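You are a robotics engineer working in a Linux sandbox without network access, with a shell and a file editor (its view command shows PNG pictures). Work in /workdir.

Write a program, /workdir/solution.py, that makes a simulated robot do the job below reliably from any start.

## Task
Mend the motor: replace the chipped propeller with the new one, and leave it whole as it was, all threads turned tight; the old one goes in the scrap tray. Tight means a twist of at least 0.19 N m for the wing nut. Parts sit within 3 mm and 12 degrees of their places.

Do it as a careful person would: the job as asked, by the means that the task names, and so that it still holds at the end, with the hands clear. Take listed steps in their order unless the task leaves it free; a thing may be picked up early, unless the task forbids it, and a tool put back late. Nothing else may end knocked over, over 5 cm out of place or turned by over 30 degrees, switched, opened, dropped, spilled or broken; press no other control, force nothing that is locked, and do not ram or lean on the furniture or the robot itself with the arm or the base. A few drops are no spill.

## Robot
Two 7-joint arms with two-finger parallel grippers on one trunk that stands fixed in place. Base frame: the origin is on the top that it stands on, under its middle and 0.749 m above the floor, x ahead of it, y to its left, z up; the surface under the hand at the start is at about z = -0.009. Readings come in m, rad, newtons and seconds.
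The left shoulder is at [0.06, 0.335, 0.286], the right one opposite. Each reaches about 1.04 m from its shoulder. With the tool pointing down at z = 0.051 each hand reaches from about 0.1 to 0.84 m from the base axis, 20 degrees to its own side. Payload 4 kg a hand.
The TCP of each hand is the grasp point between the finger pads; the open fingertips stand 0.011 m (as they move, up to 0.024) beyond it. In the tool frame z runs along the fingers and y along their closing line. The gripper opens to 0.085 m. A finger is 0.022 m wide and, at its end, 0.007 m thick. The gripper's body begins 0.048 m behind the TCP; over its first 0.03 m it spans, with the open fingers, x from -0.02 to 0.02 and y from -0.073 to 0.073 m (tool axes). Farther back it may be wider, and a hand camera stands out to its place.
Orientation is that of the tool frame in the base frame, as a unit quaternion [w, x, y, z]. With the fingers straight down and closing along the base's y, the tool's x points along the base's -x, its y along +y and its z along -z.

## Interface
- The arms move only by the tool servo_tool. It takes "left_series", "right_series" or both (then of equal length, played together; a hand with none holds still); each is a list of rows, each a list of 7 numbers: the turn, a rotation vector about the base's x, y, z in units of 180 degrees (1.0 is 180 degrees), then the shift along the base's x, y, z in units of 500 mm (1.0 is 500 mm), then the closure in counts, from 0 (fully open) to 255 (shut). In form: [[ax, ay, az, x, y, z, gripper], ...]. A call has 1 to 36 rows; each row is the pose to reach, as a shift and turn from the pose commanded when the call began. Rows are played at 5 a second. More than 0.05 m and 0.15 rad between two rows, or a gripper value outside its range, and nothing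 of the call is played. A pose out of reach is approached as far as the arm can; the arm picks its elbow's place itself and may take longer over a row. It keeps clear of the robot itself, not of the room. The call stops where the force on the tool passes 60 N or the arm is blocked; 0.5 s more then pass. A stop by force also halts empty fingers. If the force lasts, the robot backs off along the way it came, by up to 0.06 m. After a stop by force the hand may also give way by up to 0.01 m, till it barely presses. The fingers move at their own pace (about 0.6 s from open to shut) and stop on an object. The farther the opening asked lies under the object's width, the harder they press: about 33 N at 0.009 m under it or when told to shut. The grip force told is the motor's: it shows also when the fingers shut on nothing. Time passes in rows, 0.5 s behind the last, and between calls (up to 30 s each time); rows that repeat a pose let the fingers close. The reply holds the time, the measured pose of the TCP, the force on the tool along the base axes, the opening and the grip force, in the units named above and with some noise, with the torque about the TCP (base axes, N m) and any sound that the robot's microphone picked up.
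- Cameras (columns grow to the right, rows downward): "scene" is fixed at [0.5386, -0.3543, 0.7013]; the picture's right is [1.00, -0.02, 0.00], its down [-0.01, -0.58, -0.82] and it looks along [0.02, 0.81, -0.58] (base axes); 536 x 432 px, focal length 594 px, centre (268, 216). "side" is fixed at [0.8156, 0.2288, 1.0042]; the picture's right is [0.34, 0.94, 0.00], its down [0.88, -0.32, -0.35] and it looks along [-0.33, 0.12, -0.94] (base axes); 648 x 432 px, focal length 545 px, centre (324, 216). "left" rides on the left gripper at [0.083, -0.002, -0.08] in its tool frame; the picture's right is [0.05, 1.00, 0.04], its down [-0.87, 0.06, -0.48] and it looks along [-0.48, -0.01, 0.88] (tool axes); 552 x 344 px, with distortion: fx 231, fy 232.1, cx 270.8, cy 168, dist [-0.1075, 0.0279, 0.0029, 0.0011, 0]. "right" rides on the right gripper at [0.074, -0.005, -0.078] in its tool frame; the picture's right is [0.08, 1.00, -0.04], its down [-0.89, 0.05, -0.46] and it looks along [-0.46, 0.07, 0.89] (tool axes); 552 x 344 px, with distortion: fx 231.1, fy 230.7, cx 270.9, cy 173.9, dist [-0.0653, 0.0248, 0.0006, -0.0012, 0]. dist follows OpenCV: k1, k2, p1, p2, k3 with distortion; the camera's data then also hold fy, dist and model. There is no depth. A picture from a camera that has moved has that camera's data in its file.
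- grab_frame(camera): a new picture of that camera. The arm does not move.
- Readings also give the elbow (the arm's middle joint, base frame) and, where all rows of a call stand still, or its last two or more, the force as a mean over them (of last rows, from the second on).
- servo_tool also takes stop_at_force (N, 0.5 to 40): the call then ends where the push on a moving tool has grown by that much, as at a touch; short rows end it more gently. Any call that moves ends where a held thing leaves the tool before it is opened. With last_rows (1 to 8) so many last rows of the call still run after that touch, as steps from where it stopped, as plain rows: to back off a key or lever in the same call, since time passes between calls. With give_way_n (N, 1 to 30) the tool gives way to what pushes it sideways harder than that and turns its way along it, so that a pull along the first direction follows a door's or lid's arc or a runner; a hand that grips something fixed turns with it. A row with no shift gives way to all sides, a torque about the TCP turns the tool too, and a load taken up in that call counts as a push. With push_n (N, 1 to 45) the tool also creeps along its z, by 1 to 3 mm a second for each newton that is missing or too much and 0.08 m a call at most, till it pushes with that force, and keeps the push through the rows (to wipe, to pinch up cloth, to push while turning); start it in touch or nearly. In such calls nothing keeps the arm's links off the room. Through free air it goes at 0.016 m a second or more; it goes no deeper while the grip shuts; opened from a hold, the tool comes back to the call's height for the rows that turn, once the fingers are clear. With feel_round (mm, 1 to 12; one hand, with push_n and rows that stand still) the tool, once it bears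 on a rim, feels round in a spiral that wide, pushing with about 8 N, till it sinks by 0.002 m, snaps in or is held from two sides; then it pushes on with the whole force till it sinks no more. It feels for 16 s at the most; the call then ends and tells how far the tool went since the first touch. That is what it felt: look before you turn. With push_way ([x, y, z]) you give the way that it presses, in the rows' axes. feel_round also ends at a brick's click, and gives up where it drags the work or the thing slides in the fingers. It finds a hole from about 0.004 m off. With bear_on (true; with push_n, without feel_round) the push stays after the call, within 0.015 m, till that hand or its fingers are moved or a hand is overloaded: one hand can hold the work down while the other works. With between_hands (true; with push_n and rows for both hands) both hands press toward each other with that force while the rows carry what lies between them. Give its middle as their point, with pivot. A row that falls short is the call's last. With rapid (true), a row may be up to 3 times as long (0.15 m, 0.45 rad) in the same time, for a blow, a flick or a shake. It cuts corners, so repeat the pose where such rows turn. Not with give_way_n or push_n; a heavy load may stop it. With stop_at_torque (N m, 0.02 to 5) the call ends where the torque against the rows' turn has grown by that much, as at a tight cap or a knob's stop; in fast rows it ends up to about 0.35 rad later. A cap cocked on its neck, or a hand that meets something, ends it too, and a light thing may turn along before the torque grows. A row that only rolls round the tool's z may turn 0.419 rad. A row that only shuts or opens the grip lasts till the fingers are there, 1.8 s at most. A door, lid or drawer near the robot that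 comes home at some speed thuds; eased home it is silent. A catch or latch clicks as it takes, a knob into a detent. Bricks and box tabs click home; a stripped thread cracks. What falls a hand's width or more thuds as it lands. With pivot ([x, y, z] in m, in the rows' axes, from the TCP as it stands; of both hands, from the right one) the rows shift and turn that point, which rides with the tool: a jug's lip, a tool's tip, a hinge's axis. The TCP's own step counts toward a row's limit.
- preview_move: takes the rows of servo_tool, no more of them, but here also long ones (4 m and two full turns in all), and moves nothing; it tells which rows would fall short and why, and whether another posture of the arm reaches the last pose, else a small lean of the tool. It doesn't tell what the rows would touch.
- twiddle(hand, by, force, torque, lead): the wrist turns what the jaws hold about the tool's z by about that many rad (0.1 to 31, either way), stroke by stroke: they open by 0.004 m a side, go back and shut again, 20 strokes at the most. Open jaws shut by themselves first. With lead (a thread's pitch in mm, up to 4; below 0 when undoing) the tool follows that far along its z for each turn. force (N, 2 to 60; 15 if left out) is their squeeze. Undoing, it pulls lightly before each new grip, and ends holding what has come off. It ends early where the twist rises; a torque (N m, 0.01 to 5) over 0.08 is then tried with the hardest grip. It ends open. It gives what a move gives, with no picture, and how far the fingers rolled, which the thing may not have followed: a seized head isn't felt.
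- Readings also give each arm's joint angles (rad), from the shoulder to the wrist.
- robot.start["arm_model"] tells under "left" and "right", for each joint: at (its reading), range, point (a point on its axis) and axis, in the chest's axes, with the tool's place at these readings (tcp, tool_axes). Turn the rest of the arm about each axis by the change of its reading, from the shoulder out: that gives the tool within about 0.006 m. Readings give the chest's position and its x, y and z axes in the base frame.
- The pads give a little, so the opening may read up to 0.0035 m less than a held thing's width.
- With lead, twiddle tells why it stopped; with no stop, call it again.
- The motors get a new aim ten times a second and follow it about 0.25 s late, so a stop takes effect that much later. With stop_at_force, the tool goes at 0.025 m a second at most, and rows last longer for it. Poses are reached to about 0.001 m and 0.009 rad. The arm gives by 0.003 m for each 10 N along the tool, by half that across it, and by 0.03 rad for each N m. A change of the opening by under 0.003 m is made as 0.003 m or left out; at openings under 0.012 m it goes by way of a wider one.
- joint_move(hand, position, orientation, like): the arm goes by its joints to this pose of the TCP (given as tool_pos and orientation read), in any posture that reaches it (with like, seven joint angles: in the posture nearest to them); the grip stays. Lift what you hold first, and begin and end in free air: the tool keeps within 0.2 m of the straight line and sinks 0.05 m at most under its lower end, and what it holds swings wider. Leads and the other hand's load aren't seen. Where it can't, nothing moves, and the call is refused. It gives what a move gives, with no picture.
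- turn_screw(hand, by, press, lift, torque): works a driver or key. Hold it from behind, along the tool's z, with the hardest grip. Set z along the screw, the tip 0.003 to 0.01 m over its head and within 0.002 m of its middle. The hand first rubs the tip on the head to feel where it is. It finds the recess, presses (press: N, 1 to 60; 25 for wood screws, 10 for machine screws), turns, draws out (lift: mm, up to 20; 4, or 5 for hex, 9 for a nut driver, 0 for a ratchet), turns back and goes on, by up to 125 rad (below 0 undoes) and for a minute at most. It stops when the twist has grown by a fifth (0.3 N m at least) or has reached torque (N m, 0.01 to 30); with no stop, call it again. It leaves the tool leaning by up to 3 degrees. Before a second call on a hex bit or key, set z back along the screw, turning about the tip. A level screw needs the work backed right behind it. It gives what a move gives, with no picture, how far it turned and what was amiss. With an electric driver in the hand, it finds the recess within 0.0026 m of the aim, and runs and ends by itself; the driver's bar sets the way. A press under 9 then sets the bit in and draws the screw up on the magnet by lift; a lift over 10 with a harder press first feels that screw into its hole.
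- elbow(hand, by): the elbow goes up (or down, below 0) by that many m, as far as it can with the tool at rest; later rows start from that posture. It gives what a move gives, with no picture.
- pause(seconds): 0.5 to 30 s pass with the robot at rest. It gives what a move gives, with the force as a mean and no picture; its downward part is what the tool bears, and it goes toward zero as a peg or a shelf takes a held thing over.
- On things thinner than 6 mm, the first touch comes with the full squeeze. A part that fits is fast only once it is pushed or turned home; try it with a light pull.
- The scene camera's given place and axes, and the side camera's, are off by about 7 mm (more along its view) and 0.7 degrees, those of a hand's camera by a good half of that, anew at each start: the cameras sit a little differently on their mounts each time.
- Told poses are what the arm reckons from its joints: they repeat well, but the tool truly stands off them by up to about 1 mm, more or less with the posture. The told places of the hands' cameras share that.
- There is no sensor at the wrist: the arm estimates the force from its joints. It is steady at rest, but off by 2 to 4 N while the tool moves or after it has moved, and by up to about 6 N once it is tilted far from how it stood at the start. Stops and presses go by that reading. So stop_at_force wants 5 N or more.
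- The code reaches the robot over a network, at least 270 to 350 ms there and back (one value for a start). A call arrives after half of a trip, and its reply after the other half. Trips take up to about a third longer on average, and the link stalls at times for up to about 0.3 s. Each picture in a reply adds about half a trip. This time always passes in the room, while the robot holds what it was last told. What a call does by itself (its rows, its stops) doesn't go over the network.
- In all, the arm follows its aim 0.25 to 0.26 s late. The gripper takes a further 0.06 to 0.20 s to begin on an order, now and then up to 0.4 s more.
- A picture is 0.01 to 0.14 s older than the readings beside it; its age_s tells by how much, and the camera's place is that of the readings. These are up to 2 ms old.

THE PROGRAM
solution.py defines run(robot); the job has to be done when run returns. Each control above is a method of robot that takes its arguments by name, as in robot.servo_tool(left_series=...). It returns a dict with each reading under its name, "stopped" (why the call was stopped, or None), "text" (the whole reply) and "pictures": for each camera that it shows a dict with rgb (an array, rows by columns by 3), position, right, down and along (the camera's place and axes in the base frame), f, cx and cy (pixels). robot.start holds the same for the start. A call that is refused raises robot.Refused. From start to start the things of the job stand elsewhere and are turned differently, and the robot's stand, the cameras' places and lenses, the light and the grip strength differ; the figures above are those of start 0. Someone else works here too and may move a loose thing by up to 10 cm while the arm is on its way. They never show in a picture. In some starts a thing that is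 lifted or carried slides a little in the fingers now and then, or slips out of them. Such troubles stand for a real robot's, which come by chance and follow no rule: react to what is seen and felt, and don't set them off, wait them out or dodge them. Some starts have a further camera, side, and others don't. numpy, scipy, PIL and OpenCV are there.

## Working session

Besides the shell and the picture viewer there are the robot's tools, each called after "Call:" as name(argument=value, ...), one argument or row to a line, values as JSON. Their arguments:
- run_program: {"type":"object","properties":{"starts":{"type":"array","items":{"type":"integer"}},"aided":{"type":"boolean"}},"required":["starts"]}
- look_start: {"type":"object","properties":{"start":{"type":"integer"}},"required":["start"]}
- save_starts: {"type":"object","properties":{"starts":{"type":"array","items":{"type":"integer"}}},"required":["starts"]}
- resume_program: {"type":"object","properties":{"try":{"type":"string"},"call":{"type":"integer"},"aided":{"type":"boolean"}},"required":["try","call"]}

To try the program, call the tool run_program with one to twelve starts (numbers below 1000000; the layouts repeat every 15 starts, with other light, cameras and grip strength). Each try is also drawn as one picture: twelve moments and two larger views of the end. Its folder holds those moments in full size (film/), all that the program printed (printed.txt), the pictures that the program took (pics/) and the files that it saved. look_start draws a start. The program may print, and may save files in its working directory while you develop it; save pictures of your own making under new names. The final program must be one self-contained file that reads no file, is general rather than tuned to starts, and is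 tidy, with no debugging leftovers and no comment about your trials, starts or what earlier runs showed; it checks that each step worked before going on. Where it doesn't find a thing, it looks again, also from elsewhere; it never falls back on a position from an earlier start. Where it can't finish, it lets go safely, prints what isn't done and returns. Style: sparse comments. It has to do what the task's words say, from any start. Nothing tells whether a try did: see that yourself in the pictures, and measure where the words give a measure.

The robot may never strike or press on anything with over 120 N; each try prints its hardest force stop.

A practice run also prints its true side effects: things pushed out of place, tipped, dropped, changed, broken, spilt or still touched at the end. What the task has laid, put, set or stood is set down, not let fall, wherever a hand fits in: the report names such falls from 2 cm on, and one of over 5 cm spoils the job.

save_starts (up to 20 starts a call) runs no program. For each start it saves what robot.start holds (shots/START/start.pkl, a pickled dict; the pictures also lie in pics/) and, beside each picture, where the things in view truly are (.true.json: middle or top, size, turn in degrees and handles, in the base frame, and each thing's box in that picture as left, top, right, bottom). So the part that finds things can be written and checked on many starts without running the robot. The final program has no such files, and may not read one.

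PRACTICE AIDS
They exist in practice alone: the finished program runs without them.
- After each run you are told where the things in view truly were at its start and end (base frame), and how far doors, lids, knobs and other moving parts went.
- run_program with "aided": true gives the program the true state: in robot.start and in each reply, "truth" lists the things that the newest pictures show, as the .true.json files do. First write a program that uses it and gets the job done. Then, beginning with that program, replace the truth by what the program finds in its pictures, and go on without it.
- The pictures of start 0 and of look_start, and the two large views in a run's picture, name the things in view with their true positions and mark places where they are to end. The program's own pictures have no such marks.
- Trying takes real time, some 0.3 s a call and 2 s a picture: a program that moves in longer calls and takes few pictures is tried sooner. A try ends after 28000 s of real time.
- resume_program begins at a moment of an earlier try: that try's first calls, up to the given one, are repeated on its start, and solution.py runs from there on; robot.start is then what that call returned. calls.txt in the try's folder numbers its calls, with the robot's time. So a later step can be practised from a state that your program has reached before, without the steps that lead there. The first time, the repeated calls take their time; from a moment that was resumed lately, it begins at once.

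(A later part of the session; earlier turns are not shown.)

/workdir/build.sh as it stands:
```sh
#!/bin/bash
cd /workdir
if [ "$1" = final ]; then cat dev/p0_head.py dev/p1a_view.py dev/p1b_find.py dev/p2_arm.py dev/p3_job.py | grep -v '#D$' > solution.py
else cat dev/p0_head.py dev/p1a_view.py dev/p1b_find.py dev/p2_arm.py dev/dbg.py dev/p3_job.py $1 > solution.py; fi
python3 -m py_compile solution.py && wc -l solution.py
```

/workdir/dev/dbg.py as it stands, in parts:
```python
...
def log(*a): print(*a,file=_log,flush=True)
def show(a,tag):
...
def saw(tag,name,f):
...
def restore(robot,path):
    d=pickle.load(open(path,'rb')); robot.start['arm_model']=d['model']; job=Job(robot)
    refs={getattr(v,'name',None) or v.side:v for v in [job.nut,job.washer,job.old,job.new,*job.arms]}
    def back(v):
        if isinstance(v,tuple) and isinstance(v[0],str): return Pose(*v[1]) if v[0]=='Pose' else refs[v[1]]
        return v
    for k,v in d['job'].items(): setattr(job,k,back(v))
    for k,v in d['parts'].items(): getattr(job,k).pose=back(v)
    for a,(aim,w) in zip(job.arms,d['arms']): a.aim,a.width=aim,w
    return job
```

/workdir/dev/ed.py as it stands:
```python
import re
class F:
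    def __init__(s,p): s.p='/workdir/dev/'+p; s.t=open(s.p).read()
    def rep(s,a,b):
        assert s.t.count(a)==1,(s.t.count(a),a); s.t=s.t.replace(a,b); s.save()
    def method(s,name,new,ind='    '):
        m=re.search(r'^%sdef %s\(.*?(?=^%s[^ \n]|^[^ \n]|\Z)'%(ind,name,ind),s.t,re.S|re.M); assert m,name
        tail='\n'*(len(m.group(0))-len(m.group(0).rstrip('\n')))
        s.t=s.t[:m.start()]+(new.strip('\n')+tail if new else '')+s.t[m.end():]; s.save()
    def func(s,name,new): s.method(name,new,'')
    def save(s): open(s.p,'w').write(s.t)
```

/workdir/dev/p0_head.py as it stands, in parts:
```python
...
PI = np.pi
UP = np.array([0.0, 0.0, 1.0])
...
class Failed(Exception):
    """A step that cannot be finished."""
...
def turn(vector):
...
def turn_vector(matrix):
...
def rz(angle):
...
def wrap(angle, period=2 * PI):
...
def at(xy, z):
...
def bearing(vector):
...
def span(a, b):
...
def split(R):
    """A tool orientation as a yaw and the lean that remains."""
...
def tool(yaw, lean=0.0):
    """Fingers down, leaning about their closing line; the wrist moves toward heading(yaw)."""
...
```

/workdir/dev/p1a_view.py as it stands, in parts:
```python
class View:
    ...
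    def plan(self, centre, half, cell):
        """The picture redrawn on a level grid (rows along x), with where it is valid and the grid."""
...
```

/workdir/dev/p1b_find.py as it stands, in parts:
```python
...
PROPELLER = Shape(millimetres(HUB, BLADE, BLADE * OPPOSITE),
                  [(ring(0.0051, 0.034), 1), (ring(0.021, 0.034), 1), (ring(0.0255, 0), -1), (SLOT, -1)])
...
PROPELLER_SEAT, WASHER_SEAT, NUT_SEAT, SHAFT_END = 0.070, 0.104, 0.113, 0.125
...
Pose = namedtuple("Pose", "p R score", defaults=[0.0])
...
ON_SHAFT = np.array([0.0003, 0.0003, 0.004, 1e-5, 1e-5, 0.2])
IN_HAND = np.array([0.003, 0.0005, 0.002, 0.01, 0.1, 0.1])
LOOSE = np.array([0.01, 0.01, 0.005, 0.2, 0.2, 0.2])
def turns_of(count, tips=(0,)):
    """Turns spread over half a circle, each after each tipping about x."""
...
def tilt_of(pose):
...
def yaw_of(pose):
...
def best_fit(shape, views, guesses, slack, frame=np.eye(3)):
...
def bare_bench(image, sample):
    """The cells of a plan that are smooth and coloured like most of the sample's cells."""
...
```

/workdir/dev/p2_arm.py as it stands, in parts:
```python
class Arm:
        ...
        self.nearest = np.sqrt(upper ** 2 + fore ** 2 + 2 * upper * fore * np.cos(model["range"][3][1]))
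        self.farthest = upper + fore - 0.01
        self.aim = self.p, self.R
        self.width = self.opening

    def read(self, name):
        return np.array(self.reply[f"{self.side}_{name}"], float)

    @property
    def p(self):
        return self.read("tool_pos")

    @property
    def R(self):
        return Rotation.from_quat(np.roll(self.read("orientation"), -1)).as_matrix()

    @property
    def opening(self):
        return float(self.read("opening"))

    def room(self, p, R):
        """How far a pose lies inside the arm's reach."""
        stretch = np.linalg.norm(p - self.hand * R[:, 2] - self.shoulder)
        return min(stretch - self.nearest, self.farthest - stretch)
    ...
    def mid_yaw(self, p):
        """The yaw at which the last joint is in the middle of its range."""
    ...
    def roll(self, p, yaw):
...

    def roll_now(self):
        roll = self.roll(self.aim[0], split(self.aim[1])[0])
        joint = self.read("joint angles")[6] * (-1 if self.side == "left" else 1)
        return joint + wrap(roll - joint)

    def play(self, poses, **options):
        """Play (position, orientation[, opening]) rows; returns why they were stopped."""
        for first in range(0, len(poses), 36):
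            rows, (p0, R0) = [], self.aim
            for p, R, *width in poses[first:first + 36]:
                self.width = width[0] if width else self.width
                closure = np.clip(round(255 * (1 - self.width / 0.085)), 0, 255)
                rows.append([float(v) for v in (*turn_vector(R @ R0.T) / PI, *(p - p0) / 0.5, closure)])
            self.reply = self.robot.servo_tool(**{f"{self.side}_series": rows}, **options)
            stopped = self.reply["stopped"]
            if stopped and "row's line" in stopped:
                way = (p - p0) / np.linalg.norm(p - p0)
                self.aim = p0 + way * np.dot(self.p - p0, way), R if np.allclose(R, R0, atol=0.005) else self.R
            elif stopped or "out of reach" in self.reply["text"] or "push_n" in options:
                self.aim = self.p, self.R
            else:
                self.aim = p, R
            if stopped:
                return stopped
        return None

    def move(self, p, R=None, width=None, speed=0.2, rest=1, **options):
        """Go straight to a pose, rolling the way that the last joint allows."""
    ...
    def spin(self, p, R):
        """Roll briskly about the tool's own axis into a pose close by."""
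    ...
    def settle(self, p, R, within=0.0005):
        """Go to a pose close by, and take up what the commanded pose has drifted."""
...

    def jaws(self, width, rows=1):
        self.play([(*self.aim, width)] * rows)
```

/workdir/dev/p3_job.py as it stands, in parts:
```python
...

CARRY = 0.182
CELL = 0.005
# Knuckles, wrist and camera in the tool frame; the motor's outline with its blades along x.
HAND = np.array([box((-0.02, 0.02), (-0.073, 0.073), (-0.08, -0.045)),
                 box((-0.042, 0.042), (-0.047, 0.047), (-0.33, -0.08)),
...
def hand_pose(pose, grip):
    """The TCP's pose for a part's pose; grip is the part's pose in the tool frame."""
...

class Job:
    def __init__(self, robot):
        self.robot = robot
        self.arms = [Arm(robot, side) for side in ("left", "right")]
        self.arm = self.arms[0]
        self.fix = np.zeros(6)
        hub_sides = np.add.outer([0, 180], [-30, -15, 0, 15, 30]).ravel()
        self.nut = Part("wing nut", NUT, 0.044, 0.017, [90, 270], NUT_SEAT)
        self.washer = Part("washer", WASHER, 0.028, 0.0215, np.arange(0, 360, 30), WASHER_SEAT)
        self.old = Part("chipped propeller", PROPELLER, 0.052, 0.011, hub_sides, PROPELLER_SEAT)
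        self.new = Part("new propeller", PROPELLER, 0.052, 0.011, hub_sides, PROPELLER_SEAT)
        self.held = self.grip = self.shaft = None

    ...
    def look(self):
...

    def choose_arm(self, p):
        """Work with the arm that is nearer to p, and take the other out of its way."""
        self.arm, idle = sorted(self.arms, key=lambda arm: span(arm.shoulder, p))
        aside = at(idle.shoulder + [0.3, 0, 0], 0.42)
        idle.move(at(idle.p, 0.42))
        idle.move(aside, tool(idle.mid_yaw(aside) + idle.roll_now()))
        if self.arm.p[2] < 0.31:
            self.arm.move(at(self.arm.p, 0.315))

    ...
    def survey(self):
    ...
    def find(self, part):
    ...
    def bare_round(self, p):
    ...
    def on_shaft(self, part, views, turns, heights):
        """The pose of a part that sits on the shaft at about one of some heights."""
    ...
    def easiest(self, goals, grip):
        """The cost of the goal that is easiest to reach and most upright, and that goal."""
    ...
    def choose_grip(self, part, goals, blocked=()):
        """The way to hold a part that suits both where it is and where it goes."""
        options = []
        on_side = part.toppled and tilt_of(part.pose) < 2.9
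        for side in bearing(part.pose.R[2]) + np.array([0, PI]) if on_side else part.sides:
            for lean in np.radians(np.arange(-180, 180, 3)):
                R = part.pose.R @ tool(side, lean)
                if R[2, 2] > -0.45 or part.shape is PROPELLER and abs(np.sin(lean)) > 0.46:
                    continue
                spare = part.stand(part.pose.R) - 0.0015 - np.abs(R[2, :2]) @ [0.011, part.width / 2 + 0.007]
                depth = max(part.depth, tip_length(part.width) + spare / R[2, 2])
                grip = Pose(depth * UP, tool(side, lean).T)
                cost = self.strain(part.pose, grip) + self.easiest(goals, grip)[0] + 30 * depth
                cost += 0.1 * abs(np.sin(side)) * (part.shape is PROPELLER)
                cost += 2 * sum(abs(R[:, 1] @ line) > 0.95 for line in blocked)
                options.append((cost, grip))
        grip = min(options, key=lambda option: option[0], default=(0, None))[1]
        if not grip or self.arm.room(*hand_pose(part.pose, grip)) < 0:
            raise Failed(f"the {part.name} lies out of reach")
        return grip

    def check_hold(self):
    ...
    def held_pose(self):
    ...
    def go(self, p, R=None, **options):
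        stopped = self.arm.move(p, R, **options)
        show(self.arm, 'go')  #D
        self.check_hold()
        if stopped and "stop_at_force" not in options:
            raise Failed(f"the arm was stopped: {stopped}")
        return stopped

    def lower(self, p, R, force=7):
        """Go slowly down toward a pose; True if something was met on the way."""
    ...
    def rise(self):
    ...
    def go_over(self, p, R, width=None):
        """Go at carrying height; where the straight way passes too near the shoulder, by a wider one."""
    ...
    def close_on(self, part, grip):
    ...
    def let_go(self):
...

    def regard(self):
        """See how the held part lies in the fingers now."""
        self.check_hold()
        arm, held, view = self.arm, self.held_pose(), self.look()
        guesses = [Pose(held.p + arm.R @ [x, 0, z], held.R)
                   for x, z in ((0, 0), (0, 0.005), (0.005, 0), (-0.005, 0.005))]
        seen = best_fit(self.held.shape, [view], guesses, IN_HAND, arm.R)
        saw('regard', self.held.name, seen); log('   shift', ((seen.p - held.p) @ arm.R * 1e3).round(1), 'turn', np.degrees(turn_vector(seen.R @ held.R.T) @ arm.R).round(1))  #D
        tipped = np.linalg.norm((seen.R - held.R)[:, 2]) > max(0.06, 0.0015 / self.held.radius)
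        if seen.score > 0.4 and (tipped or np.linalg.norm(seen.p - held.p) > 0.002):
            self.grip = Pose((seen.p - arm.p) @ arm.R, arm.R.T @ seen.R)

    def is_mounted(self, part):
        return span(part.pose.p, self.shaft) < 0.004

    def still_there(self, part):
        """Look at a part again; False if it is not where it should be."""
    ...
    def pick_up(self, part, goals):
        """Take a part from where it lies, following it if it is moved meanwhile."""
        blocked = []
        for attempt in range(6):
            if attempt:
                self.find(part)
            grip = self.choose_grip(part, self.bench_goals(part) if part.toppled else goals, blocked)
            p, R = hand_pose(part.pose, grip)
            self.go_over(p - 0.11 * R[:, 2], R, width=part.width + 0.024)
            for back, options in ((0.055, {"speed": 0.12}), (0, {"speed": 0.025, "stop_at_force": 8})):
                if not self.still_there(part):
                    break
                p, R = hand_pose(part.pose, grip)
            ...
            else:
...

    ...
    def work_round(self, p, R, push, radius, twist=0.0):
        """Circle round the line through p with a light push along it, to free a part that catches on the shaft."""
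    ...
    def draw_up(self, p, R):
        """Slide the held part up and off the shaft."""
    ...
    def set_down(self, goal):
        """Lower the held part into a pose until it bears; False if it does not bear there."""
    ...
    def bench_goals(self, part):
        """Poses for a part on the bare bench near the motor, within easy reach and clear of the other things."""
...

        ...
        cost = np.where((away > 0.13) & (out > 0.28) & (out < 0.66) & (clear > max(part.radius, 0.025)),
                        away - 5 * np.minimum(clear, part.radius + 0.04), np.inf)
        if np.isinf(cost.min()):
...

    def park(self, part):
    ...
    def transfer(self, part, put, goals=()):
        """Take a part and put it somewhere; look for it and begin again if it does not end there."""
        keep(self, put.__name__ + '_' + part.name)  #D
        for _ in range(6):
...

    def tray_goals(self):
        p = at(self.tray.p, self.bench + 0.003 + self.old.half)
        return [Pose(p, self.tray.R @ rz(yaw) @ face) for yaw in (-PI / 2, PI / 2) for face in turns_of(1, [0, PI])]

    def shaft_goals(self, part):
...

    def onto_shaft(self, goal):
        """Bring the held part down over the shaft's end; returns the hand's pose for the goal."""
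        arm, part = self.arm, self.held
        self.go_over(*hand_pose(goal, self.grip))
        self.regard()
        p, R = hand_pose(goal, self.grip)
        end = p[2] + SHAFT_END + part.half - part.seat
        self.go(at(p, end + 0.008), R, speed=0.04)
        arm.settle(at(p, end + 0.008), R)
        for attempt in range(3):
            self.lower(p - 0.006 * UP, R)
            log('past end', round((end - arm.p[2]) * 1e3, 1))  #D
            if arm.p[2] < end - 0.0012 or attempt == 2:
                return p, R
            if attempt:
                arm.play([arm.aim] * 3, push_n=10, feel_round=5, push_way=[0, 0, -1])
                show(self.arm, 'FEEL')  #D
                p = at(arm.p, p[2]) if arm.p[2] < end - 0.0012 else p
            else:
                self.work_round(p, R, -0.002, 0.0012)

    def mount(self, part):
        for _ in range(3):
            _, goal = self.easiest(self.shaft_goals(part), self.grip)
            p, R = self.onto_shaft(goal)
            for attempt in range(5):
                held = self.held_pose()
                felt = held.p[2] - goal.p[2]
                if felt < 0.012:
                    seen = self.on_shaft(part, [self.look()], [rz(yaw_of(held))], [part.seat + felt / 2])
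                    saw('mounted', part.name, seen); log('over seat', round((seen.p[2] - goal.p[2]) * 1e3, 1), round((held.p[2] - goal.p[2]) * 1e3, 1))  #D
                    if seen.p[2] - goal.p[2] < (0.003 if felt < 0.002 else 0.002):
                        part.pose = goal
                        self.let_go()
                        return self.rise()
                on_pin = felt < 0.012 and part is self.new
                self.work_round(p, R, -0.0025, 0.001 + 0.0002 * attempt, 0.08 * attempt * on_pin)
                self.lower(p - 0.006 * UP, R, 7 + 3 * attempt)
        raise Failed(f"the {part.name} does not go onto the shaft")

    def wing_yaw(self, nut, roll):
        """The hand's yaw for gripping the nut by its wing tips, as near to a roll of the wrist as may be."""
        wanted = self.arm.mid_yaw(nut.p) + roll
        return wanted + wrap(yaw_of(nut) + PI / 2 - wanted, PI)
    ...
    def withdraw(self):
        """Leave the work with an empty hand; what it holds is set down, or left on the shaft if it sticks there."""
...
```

View /workdir/v/a.png

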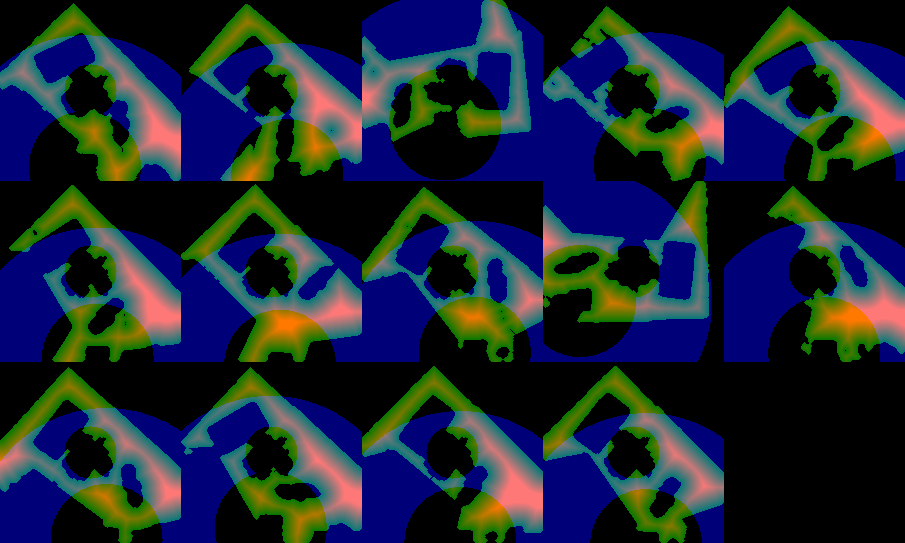

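```bash
cd /workdir/dev; cat > _e.py <<'EOF'
from ed import F
f=F('p1b_find.py')
f.rep("IN_HAND =","SLID = np.array([0.00015, 0.00015, 0.004, 1e-5, 1e-5, 0.2])\nIN_HAND =")
f=F('p2_arm.py')
f.method('roll_now','''
    @property
    def last_joint(self):
        return self.read("joint angles")[6] * (-1 if self.side == "left" else 1)

    def roll_now(self):
        return self.last_joint + wrap(self.roll(self.aim[0], split(self.aim[1])[0]) - self.last_joint)
''')
f.rep("""    def jaws(self""",'''    def step_aside(self):
        aside = at(self.shoulder + [0.3, 0, 0], 0.42)
        self.move(at(self.p, 0.42))
        self.move(aside, tool(self.mid_yaw(aside)))

    def jaws(self''')
f.method('jaws','''
    def jaws(self, width):
        self.play([(*self.aim, width)])
''')
f=F('p3_job.py')
f.rep("""        hub_sides = np.add.outer([0, 180], [-30, -15, 0, 15, 30]).ravel()
""","")
f.t=f.t.replace("hub_sides","[-15, 15, 165, 195]"); f.save()
f.rep("self.arm = self.arms[0]","self.arm, self.helper = self.arms")
f.method('choose_arm','''
    def choose_arm(self, p):
        """Work with the arm that is nearer to p, and take the other out of its way."""
        self.arm, self.helper = sorted(self.arms, key=lambda arm: span(arm.shoulder, p))
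        self.helper.step_aside()
        if self.arm.p[2] < 0.31:
            self.arm.move(at(self.arm.p, 0.315))
''')
f.method('regard','''
    def regard(self):
        """See how the held part lies in the fingers now; most likely it has only slid down or turned."""
        self.check_hold()
        arm, shape, held, views = self.arm, self.held.shape, self.held_pose(), [self.look()]
        slid = best_fit(shape, views, [Pose(held.p - drop * UP, held.R @ rz(yaw))
                                       for drop in (0, 0.004) for yaw in (0, -0.13, 0.13)], SLID)
        tipped = best_fit(shape, views, [Pose(slid.p + x * arm.R[:, 0], turn(tip * arm.R[:, 1]) @ slid.R)
                                         for x in (-0.004, 0, 0.004) for tip in (-0.25, 0, 0.25)], IN_HAND, arm.R)
        seen = tipped if tipped.score > slid.score + 0.1 else slid
        saw('regard', self.held.name, seen); log('   shift', ((seen.p - held.p) @ arm.R * 1e3).round(1), 'turn', np.degrees(turn_vector(seen.R @ held.R.T) @ arm.R).round(1), 'TIPPED' if seen is tipped else '')  #D
        if seen.score > 0.4:
            self.grip = grip_on(seen, arm.p, arm.R)
''')
f.rep("""class Job:""",'''def grip_on(pose, p, R):
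    return Pose((pose.p - p) @ R, R.T @ pose.R)


class Job:''')
f.rep('''
    @property
    def toppled(self):
        return self.shape is not PROPELLER and tilt_of(self.pose) > 0.6
''','')
f.rep("on_side = part.toppled and tilt_of(part.pose) < 2.9","on_side = part.shape is not PROPELLER and 0.6 < tilt_of(part.pose) < 2.9")
f.rep("""            grip = self.choose_grip(part, self.bench_goals(part) if part.toppled else goals, blocked)
""","""            if tilt_of(part.pose) > 0.6:
                goals = () if part.shape is PROPELLER else self.bench_goals(part)
            grip = self.choose_grip(part, goals, blocked)
""")
f.method('fetch','''
    def turn_over(self, part):
        """Have the other hand take the held propeller by a blade, roll it over and give it back."""
        helper, middle = self.helper, at([0.42, 0], self.bench + 0.25)
        blade = np.sign(helper.shoulder * [0, 1, 0])
        _, pose = self.easiest([Pose(middle, R) for R in ACROSS], self.grip)
        self.go_over(*hand_pose(pose, self.grip))
        self.go(*hand_pose(pose, self.grip))
        self.regard()
        p, R = hand_pose(pose, self.grip)
        self.arm.settle(p, R)
        pinch, by_blade = middle + 0.078 * blade, pose.R @ rz(bearing(blade @ pose.R)) @ BY_BLADE
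        try:
            helper.move(pinch + 0.07 * blade, by_blade, width=0.04)
            show(helper, 'helper')  #D
            helper.move(pinch, speed=0.04)
            helper.jaws(0)
            show(helper, 'helper'); self.look()  #D
            if helper.opening < 0.001:
                raise Failed(f"the {part.name} could not be turned over")
            self.let_go()
            self.go(p + 0.06 * UP)
            self.look()  #D
            angles = np.sign(helper.last_joint) * np.linspace(0, PI, 25)
            helper.play([(pinch, by_blade @ rz(angle)) for angle in angles])
            show(helper, 'helper')  #D
            part.pose = Pose(middle, pose.R @ turn([PI, 0, 0]))
            if not self.still_there(part) or self.go(p, speed=0.025, stop_at_force=8):
                raise Lost
            if not self.close_on(part, grip_on(Pose(middle, pose.R @ turn([PI, 0, 0])), p, R)):
                raise Lost
        finally:
            helper.jaws(0.04)
            helper.move(pinch + 0.1 * blade)
            helper.step_aside()

    def fetch(self, part, goals):
        """Take a part that lies about; one that has tumbled is first set the right way up."""
        for _ in range(4):
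            self.pick_up(part, goals)
            askew = PI - tilt_of(self.grip)
            if part is self.new and askew > PI / 2:
                return self.turn_over(part)
            if part.shape is PROPELLER or askew < (0.07 if part is self.nut else 0.4):
                return
            self.park(part)
            if not self.still_there(part):
                self.find(part)
        raise Failed(f"the {part.name} lies the wrong way up")
''')
f.rep("""CARRY = 0.182
""","""CARRY = 0.182
ACROSS = [rz(yaw) @ face for yaw in (-PI / 2, PI / 2) for face in turns_of(1, [0, PI])]
BY_BLADE = turn([PI / 2 + 0.2, 0, 0]) @ turn([0, -PI / 2, 0])
""")
f.method('tray_goals','''
    def tray_goals(self):
        return [Pose(at(self.tray.p, self.bench + 0.003 + self.old.half), self.tray.R @ R) for R in ACROSS]
''')
f.rep("away - 5 * np.minimum(clear, part.radius + 0.04), np.inf)","away + 0.3 * np.abs(self.grid[..., 1]) - 5 * np.minimum(clear, 0.06), np.inf)")
f.method('onto_shaft','''
    def onto_shaft(self, goal):
        """Bring the held part down over the shaft's end; returns the hand's pose for the goal, and if it is on."""
        arm, part = self.arm, self.held
        self.go_over(*hand_pose(goal, self.grip))
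        self.regard()
        p, R = hand_pose(goal, self.grip)
        end = p[2] + SHAFT_END + part.half - part.seat
        entered = end - (0.001 if part is self.nut else 0.0035)
        self.go(at(p, end + 0.008), R, speed=0.04)
        arm.settle(at(p, end + 0.008), R)
        self.lower(p - 0.006 * UP, R)
        log('past end', part.name, round((end - arm.p[2]) * 1e3, 1))  #D
        if arm.p[2] > entered:
            self.work_round(p, R, -0.002, 0.0012)
            self.lower(p - 0.006 * UP, R)
        if arm.p[2] > entered:
            arm.play([arm.aim] * 3, push_n=10, feel_round=5, push_way=[0, 0, -1])
            show(self.arm, 'FEEL')  #D
            p = at(arm.p, p[2]) if arm.p[2] < entered else p
            self.lower(p - 0.006 * UP, R)
        return p, R, arm.p[2] < entered
''')
f.method('mount','''
    def mount(self, part):
        """Slide the held part down to its seat; if it will not go, set it aside to be gripped afresh."""
        _, goal = self.easiest(self.shaft_goals(part), self.grip)
        p, R, entered = self.onto_shaft(goal)
        for attempt in range(6 * entered):
            held = self.held_pose()
            felt = held.p[2] - goal.p[2]
            if felt < 0.012:
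                seen = self.on_shaft(part, [self.look()], [rz(yaw_of(held))], [part.seat + felt / 2])
                saw('mounted', part.name, seen); log('over seat', round((seen.p[2] - goal.p[2]) * 1e3, 1), round((held.p[2] - goal.p[2]) * 1e3, 1))  #D
                if seen.p[2] - goal.p[2] < (0.003 if felt < 0.002 else 0.002):
                    part.pose = goal
                    self.let_go()
                    return self.rise()
            on_pin = felt < 0.012 and part is self.new
            self.work_round(p, R, -0.0025, 0.001 + 0.0002 * attempt, 0.08 * attempt * on_pin)
            self.lower(p - 0.006 * UP, R, 7 + 3 * attempt)
        self.draw_up(p, R)
        self.park(part)
        raise Lost
''')
f=F('dbg.py')
f.rep("for a,(aim,w) in zip","job.helper=[a for a in job.arms if a is not job.arm][0]\n    for a,(aim,w) in zip")
EOF
python3 _e.py; cat > x3.py <<'EOF'
def run(robot):
    job=Job(robot); job.survey()
    try:
        job.transfer(job.new, lambda part:(job.turn_over(part), job.park(part)))
        job.transfer(job.new, job.park)
    except (Failed,robot.Refused) as e: print('FAILED',e)
    job.withdraw()
EOF
cd ..; sed -i 's/keep(self, put.__name__ + /keep(self, put.__name__.strip("<>") + /' dev/p3_job.py; ./build.sh dev/x3.py
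```

```text
1314 solution.py
```

Call:
run_program(
  starts=[3,11],
  aided=true,
)

```text
start 3: the program ran to its end; ended at 128 s after 54 calls; force stops 0; side effects: none; picture: runs/020_start3/film.png
truly, at the start (base frame, m): new propeller middle [0.281, 0.29, 0.011], turned -41.0 degrees; zinc anode washer middle [0.5, 0.37, 0.103], turned 44.0 degrees; wing nut middle [0.5, 0.37, 0.118], turned 44.0 degrees; chipped propeller middle [0.5, 0.37, 0.081], turned 44.0 degrees; scrap tray top [0.621, 0.512, -0.002], turned 33.0 degrees; leaflet middle [0.36, 0.656, 0.127], turned 31.0 degrees; scrap tray middle [0.621, 0.512, 0.005], turned 33.0 degrees
truly, at the end (base frame, m): new propeller middle [0.315, -0.021, 0.011], turned -60.0 degrees; zinc anode washer middle [0.5, 0.37, 0.103], turned 44.0 degrees; wing nut middle [0.5, 0.37, 0.118], turned 44.0 degrees; chipped propeller middle [0.5, 0.37, 0.081], turned 44.0 degrees; scrap tray top [0.621, 0.512, -0.002], turned 33.0 degrees; yellow plug middle [0.066, 0.166, 0.002], turned 86.0 degrees
FAILED row 1 steps farther than a row can; nothing moved

start 11: the program ran to its end; ended at 133 s after 58 calls; force stops 0; side effects: none; picture: runs/020_start11/film.png
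truly, at the start (base frame, m): new propeller middle [0.158, -0.123, 0.015], turned 176.0 degrees; zinc anode washer middle [0.23, -0.372, 0.107], turned -84.0 degrees; wing nut middle [0.23, -0.372, 0.122], turned -84.0 degrees; chipped propeller middle [0.23, -0.372, 0.085], turned -84.0 degrees; scrap tray top [0.275, -0.565, 0.002], turned -93.0 degrees; leaflet middle [0.516, -0.246, 0.131], turned -80.0 degrees; scrap tray middle [0.275, -0.565, 0.009], turned -93.0 degrees; yellow plug middle [0.367, 0.099, 0.006], turned -104.0 degrees
truly, at the end (base frame, m): 
FAILED there is no free place on the bench
```

```bash
cd /workdir; for s in 3 11; do grep -A30 "== put" runs/020_start$s/log.txt | cut -c1-330; done; grep -n "BY_BLADE" solution.py
```

```text
== put new propeller
   go t=66.7 p [0.2824 0.2907 0.1769] err [-0.3  0.4  0.2] yaw 153.7 roll -0.28 lean [-0.1 -5.9] F [-1.6 -0.7 -3.8] Mz 0.08 open 0.05  
   go t=70.3 p [ 0.4198 -0.0007  0.1764] err [-0.5  0.4 -0.3] yaw 105.1 roll -0.57 lean [-0.2 -5.9] F [-2.2 -1.2 -1.4] Mz 0.16 open 0.05  
   go t=72.1 p [ 0.4201 -0.0004  0.2553] err [-0.2  0.7 -0.4] yaw 105.1 roll -0.57 lean [-0.2 -5.9] F [-1.9 -0.5 -1.6] Mz 0.08 open 0.05  
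regard new propeller #11 [0.4203 0.0006 0.2451] yaw 90.0 tilt 0.2 score 0.62 ERR [0.3 0.6 1.1] yaw 0.0 tilt 0
   shift [ 0.2 -0.4 -0.8] turn [0.  0.  0.1] 
   go t=97.5 p [ 0.4191 -0.0025  0.1765] err [-0.3 -0.4 -0.2] yaw 105.1 roll -0.56 lean [-0.1 -6. ] F [-0.6 -0.6 -1.4] Mz 0.17 open 0.05  
   go t=100.5 p [0.5006 0.1696 0.1764] err [-0.4 -0.3 -0.3] yaw 165.0 roll 0.09 lean [-0.2 -6.3] F [-0.6 -1.  -2.2] Mz 0.02 open 0.05  
spot [ 0.5    0.171 -0.005] clear 0.10606601717798214 bare 1.0 0.8677685950413223
   go t=103.3 p [0.3855 0.109  0.1765] err [-0.  -0.6 -0.2] yaw 135.2 roll -0.19 lean [ 0.3 -5.9] F [-0.1  0.6 -3.2] Mz 0.07 open 0.05  
spot [ 0.385  0.111 -0.005] clear 0.09971121771072847 bare 1.0 0.859504132231405
   go t=106.2 p [0.2554 0.0948 0.1767] err [-0.1  0.2 -0. ] yaw 135.2 roll 0.09 lean [ 0.3 -5.9] F [ 0.1  0.5 -2.1] Mz 0.13 open 0.05  
spot [ 0.255  0.096 -0.005] clear 0.1004987562112089 bare 1.0 0.8677685950413223
   go t=109.1 p [ 0.3157 -0.0203  0.1765] err [ 0.2  0.1 -0.2] yaw 135.2 roll 0.16 lean [ 0.3 -6.1] F [-1.9  0.  -1.7] Mz 0.14 open 0.05  
spot [ 0.315 -0.019 -0.005] clear 0.09971121771072847 bare 1.0 0.859504132231405
== put new propeller
   go t=72.2 p [ 0.1596 -0.1231  0.1821] err [0.2 0.3 1.3] yaw -169.3 roll -0.93 lean [ 0.2 -6. ] F [-0.3  2.9 -1.5] Mz 0.17 open 0.0503  
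   go t=76.0 p [0.4198 0.0013 0.1812] err [0.1 0.2 0.4] yaw -75.2 roll 1.09 lean [ 0.2 -5.9] F [-1.8  0.6 -1.9] Mz 0.12 open 0.0503  
   go t=78.0 p [0.4197 0.0012 0.2606] err [-0.   0.1  0.9] yaw -75.2 roll 1.09 lean [ 0.2 -5.9] F [-0.7  1.  -0.4] Mz 0.07 open 0.0503  
regard new propeller #11 [ 0.4201 -0.0012  0.2483] yaw 90.0 tilt 0.2 score 0.67 ERR [-0.9 -0.2 -0.7] yaw 0.0 tilt 0
   shift [-1.1 -0.2  1.5] turn [-0.   0.  -0.2] 
   helper t=84.0 p [0.4197 0.1481 0.249 ] err [-0.3  0.1  0.2] yaw -168.6 roll 0.67 lean [ 88.3 -17.8] F [ 2.1 -2.8  2.1] Mz 0.12 open 0.0403  
   helper t=88.2 p [0.4202 0.078  0.2492] err [0.2 0.  0.4] yaw -167.8 roll 0.81 lean [ 88.  -18.9] F [3.5 0.6 2.3] Mz -0.15 open 0.0048  
   go t=91.7 p [0.4201 0.0023 0.3215] err [ 0.5 -0.1  0.4] yaw -75.0 roll 1.08 lean [ 0.1 -6.1] F [-0.4  1.7 -1.3] Mz 0.12 open 0.0688  
   helper t=98.0 p [0.4199 0.0777 0.2489] err [-0.1 -0.3  0.1] yaw 11.5 roll 3.95 lean [-88.   17.8] F [ 0.4 -1.9  0.5] Mz 0.29 open 0.0044  
again new propeller #14 [ 0.4182 -0.      0.2471] yaw 89.4 tilt 175.7 score 0.67 ERR [-0.8 -0.  -0.9] yaw -0.6 tilt 176
   go t=102.0 p [0.4196 0.0029 0.2607] err [-0.   0.5 -0.4] yaw -75.0 roll 1.08 lean [ 0.1 -6.1] F [-1.8  1.9 -1.1] Mz 0.18 open 0.0684  
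   closed t=103.9 p [0.4193 0.003  0.2611] err [-0.3  0.6  0. ] yaw -74.8 roll 1.08 lean [ 0.1 -6. ] F [-4.4  1.4  0.3] Mz 0.15 open 0.0522  
   go t=113.6 p [0.2258 0.0198 0.1795] err [ 0.2  0.1 -1.3] yaw -104.7 roll 0.18 lean [ 0.1 -6. ] F [-1.1  0.7 -0.8] Mz 0.13 open 0.0514  ['the left wrist leant on something, up to 6 N', 'hardest press of base, trunk or arm so far: 55 N', 'stops so far: 3']
spot [ 0.225  0.017 -0.001] clear 0.10012492197250394 bare 1.0 0.4462809917355372
   go t=115.2 p [0.2259 0.0196 0.1793] err [ 0.1 -0.2 -1.5] yaw -104.7 roll 0.18 lean [ 0.1 -6.1] F [-1.1  0.8 -0.8] Mz 0.14 open 0.0514  ['hardest press of base, trunk or arm so far: 55 N', 'stops so far: 3']
630:BY_BLADE = turn([PI / 2 + 0.2, 0, 0]) @ turn([0, -PI / 2, 0])
963:        pinch, by_blade = middle + 0.078 * blade, pose.R @ rz(bearing(blade @ pose.R)) @ BY_BLADE
```

View /workdir/runs/020_start11/film.png

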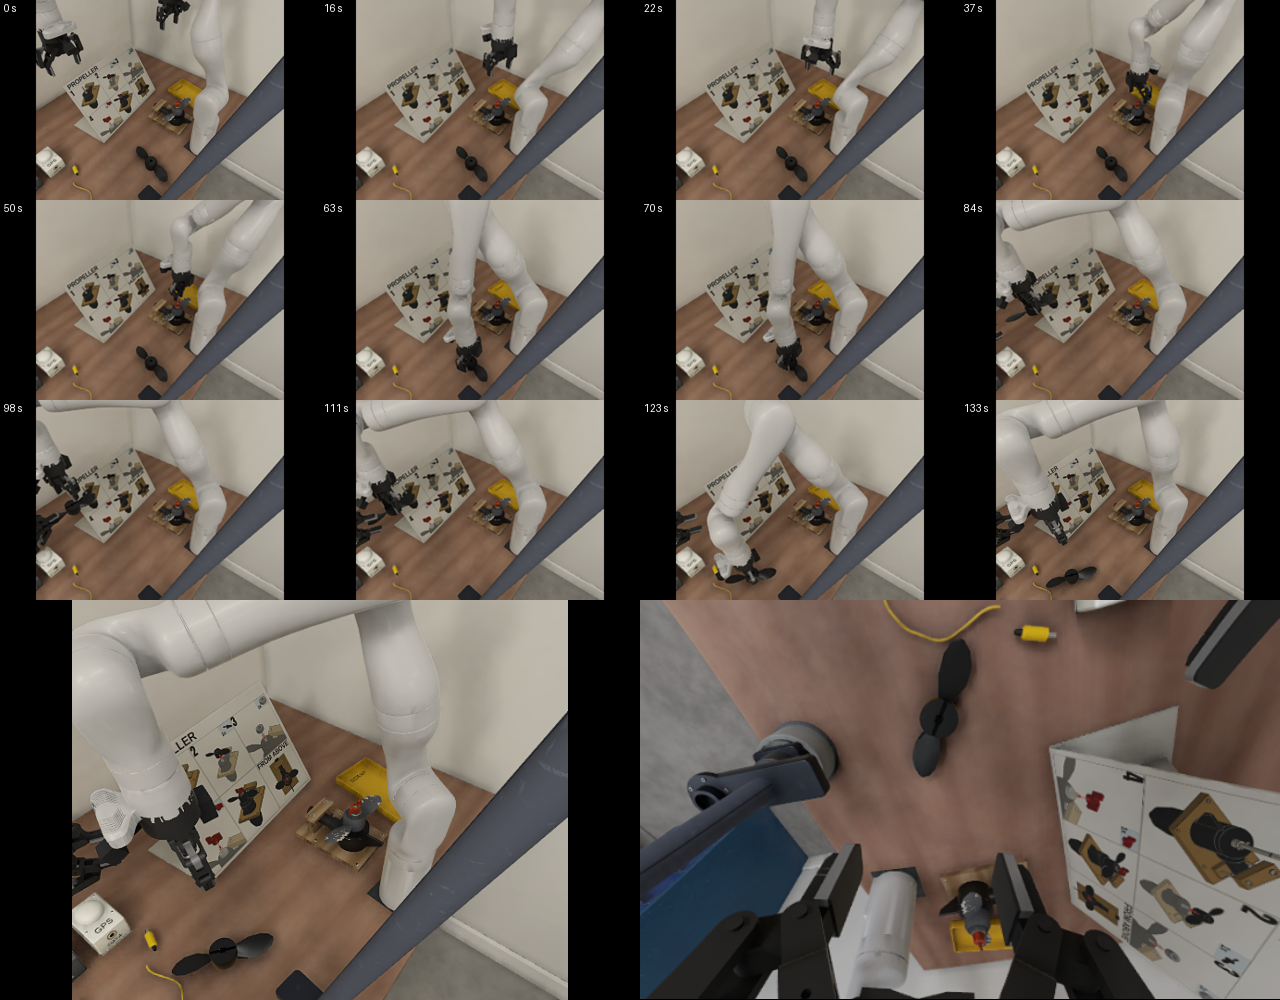

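```bash
cd /workdir/dev; cat > _e.py <<'EOF'
from ed import F
f=F('p2_arm.py')
f.rep("""            stopped = self.reply["stopped"]
            if stopped and "row's line" in stopped:
""","""            stopped = self.reply["stopped"] or "out of reach" * ("out of reach" in self.reply["text"])
            if "row's line" in stopped:
""")
f.rep("""elif stopped or "out of reach" in self.reply["text"] or "push_n" in options:""","""elif stopped or "push_n" in options:""")
f=F('p3_job.py')
f.rep("""        if stopped and "stop_at_force" not in options:""","""        if self.arm.reply["stopped"] and "stop_at_force" not in options:""")
f.rep("ACROSS = [rz(yaw) @ face for yaw in (-PI / 2, PI / 2) for face in turns_of(1, [0, PI])]","EITHER_WAY = [rz(yaw) @ face for yaw in (0, PI) for face in turns_of(1, [0, PI])]")
f.rep("PI / 2 + 0.2, 0","PI / 2 + 0.27, 0")
f.method('tray_goals','''
    def tray_goals(self):
        p = at(self.tray.p, self.bench + 0.003 + self.old.half)
        return [Pose(p, self.tray.R @ rz(PI / 2) @ R) for R in EITHER_WAY]
''')
f.method('turn_over','''
    def turn_over(self, part):
        """Have the other hand take the held propeller by a blade, roll it over and give it back."""
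        helper, middle = self.helper, at([0.42, 0], self.bench + 0.25)
        offered = rz(bearing(helper.shoulder - middle)) @ turn([0, -PI / 4, 0])
        _, pose = self.easiest([Pose(middle, offered @ R) for R in EITHER_WAY], self.grip)
        self.go_over(middle, self.arm.aim[1])
        self.go(*hand_pose(pose, self.grip))
        self.regard()
        p, R = hand_pose(pose, self.grip)
        self.go(p, R, speed=0.025)
        pinch, clear = (middle + out * offered[:, 0] for out in (0.078, 0.15))
        try:
            helper.move(clear, offered @ BY_BLADE, width=0.04)
            show(helper, 'helper')  #D
            helper.move(pinch, speed=0.04)
            helper.jaws(0)
            show(helper, 'helper'); self.look()  #D
            if helper.opening < 0.001:
                raise Failed(f"the {part.name} could not be turned over")
            self.let_go()
            self.go(p - 0.06 * R[:, 2])
            helper.spin(pinch, offered @ BY_BLADE @ rz(PI))
            show(helper, 'helper')  #D
            part.pose = pose = Pose(middle, pose.R @ turn([PI, 0, 0]))
            self.go(p, speed=0.025, stop_at_force=10)
            if not self.close_on(part, grip_on(pose, p, R)):
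                raise Lost
        finally:
            helper.jaws(0.04)
            helper.move(clear)
            helper.step_aside()
            show(helper, 'helper')  #D
        self.regard()
        self.go(middle, tool(self.arm.mid_yaw(middle)))
''')
f.method('park','''
    def looks_bare(self, spot):
        view, held, shape = self.look(), self.held_pose(), self.held.shape
        view.fingers += [held.p + 1.1 * shape.points[piece] @ held.R.T for piece in shape.pieces]
        image, valid, _ = view.plan(spot, 0.025, CELL)
        valid = ndimage.binary_erosion(valid, iterations=2, border_value=1)
        log('spot', spot.round(3), 'clear', self.bare_round(spot), 'valid', valid.mean(), valid.any() and np.mean(valid & ~bare_bench(image, valid)))  #D
        return not valid.any() or np.mean(valid & ~bare_bench(image, valid)) < 0.1

    def park(self, part):
        for _ in range(5):
            _, goal = self.easiest(self.bench_goals(part), self.grip)
            spot = at(goal.p, self.bench)
            self.go_over(*hand_pose(goal, self.grip))
            if self.looks_bare(spot) and self.set_down(goal):
                part.pose = goal
                return
            self.inside = np.minimum(self.inside, np.linalg.norm(self.grid - spot, axis=2) - 0.03)
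        raise Failed(f"the {part.name} could not be set down")
''')
EOF
python3 _e.py; cd ..; ./build.sh dev/x3.py
```

```text
1321 solution.py
```

Call:
run_program(
  starts=[3,11,5,8],
  aided=true,
)

```text
start 3: the program ran to its end; ended at 217 s after 100 calls; force stops 0; side effects: none; picture: runs/021_start3/film.png
truly, at the start (base frame, m): new propeller middle [0.281, 0.29, 0.011], turned -41.0 degrees; zinc anode washer middle [0.5, 0.37, 0.103], turned 44.0 degrees; wing nut middle [0.5, 0.37, 0.118], turned 44.0 degrees; chipped propeller middle [0.5, 0.37, 0.081], turned 44.0 degrees; scrap tray top [0.621, 0.512, -0.002], turned 33.0 degrees; leaflet middle [0.36, 0.656, 0.127], turned 31.0 degrees; scrap tray middle [0.621, 0.512, 0.005], turned 33.0 degrees
truly, at the end (base frame, m): new propeller middle [0.5, 0.17, 0.011], turned -30.0 degrees; zinc anode washer middle [0.5, 0.37, 0.103], turned 44.0 degrees; wing nut middle [0.5, 0.37, 0.118], turned 44.0 degrees; chipped propeller middle [0.5, 0.37, 0.081], turned 44.0 degrees; scrap tray top [0.621, 0.512, -0.002], turned 33.0 degrees

start 11: the program ran to its end; ended at 217 s after 98 calls; force stops 0; side effects: none; picture: runs/021_start11/film.png
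truly, at the start (base frame, m): new propeller middle [0.158, -0.123, 0.015], turned 176.0 degrees; zinc anode washer middle [0.23, -0.372, 0.107], turned -84.0 degrees; wing nut middle [0.23, -0.372, 0.122], turned -84.0 degrees; chipped propeller middle [0.23, -0.372, 0.085], turned -84.0 degrees; scrap tray top [0.275, -0.565, 0.002], turned -93.0 degrees; leaflet middle [0.516, -0.246, 0.131], turned -80.0 degrees; scrap tray middle [0.275, -0.565, 0.009], turned -93.0 degrees; yellow plug middle [0.367, 0.099, 0.006], turned -104.0 degrees
truly, at the end (base frame, m): new propeller middle [0.29, -0.002, 0.015], turned -150.0 degrees; zinc anode washer middle [0.23, -0.372, 0.107], turned -84.0 degrees; wing nut middle [0.23, -0.372, 0.122], turned -84.0 degrees; chipped propeller middle [0.23, -0.372, 0.085], turned -84.0 degrees; scrap tray top [0.275, -0.565, 0.002], turned -93.0 degrees; yellow plug middle [0.367, 0.099, 0.006], turned -104.0 degrees; leaflet middle [0.495, -0.267, 0.131], turned -76.0 degrees

start 5: the program ran to its end; ended at 254 s after 111 calls; force stops 0; side effects: none; picture: runs/021_start5/film.png
truly, at the start (base frame, m): new propeller middle [0.423, 0.225, 0.012], turned -171.0 degrees; zinc anode washer middle [0.467, 0.446, 0.104], turned 52.0 degrees; wing nut middle [0.467, 0.446, 0.119], turned 52.0 degrees; chipped propeller middle [0.467, 0.446, 0.082], turned 52.0 degrees; scrap tray top [0.595, 0.594, -0.001], turned 60.0 degrees; leaflet middle [0.231, 0.627, 0.128], turned 38.0 degrees; scrap tray middle [0.595, 0.594, 0.006], turned 60.0 degrees
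truly, at the end (base frame, m): new propeller middle [0.362, 0.075, 0.012], turned 150.0 degrees; zinc anode washer middle [0.467, 0.446, 0.104], turned 52.0 degrees; wing nut middle [0.467, 0.446, 0.119], turned 52.0 degrees; chipped propeller middle [0.467, 0.446, 0.082], turned 52.0 degrees; scrap tray top [0.595, 0.594, -0.001], turned 60.0 degrees; yellow plug middle [0.063, 0.2, 0.003], turned 36.0 degrees

start 8: the program ran to its end; ended at 207 s after 94 calls; force stops 0; side effects: none; picture: runs/021_start8/film.png
truly, at the start (base frame, m): new propeller middle [0.339, 0.211, 0.009], turned 15.0 degrees; zinc anode washer middle [0.499, 0.415, 0.1], turned 48.0 degrees; wing nut middle [0.499, 0.415, 0.118], turned -72.0 degrees; chipped propeller middle [0.499, 0.415, 0.079], turned 48.0 degrees; scrap tray top [0.607, 0.558, -0.005], turned 53.0 degrees; leaflet middle [0.21, 0.585, 0.124], turned 54.0 degrees
truly, at the end (base frame, m): new propeller middle [0.388, 0.075, 0.009], turned -30.0 degrees; zinc anode washer middle [0.499, 0.415, 0.1], turned 48.0 degrees; wing nut middle [0.499, 0.415, 0.118], turned -72.0 degrees; chipped propeller middle [0.499, 0.415, 0.079], turned 48.0 degrees; scrap tray top [0.607, 0.558, -0.005], turned 53.0 degrees; yellow plug middle [0.096, 0.184, -0.001], turned -5.0 degrees
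```

```bash
cd /workdir; ls; ls dev; cat build.sh; ls runs | tail -20; wc -l dev/p*.py
```

```text
__pycache__
build.sh
dev
lg.sh
lg2.sh
mont.py
pics
runs
shots
solution.py
start0
summ.py
v
_e.py
base.py
c1.py
cal.pkl
data.py
dbg.py
e1.py
e2.py
e3.py
e4.py
e5.py
e6.py
e7.py
ed.py
fitnut.py
fitprop.py
ik.py
lib0.py
p0_head.py
p1a_view.py
p1b_find.py
p2_arm.py
p3_job.bak1
p3_job.py
prop.pkl
t_a.py
t_b.py
t_cal.py
t_free.py
t_hand.py
t_lay.py
t_lie.py
t_motor.py
t_red.py
t_reg.py
t_wash.py
x1.py
x2.py
x3.py
#!/bin/bash
cd /workdir
if [ "$1" = final ]; then cat dev/p0_head.py dev/p1a_view.py dev/p1b_find.py dev/p2_arm.py dev/p3_job.py | grep -v '#D$' > solution.py
else cat dev/p0_head.py dev/p1a_view.py dev/p1b_find.py dev/p2_arm.py dev/dbg.py dev/p3_job.py $1 > solution.py; fi
python3 -m py_compile solution.py && wc -l solution.py
018_start34
018_start35
018_start37
018_start38
018_start39
018_start40
018_start43
018_start44
019_start11
019_start26
019_start33
019_start38
019_start40
019_start43
020_start11
020_start3
021_start11
021_start3
021_start5
021_start8
   73 dev/p0_head.py
  180 dev/p1a_view.py
  201 dev/p1b_find.py
  118 dev/p2_arm.py
  701 dev/p3_job.py
 1273 total
```

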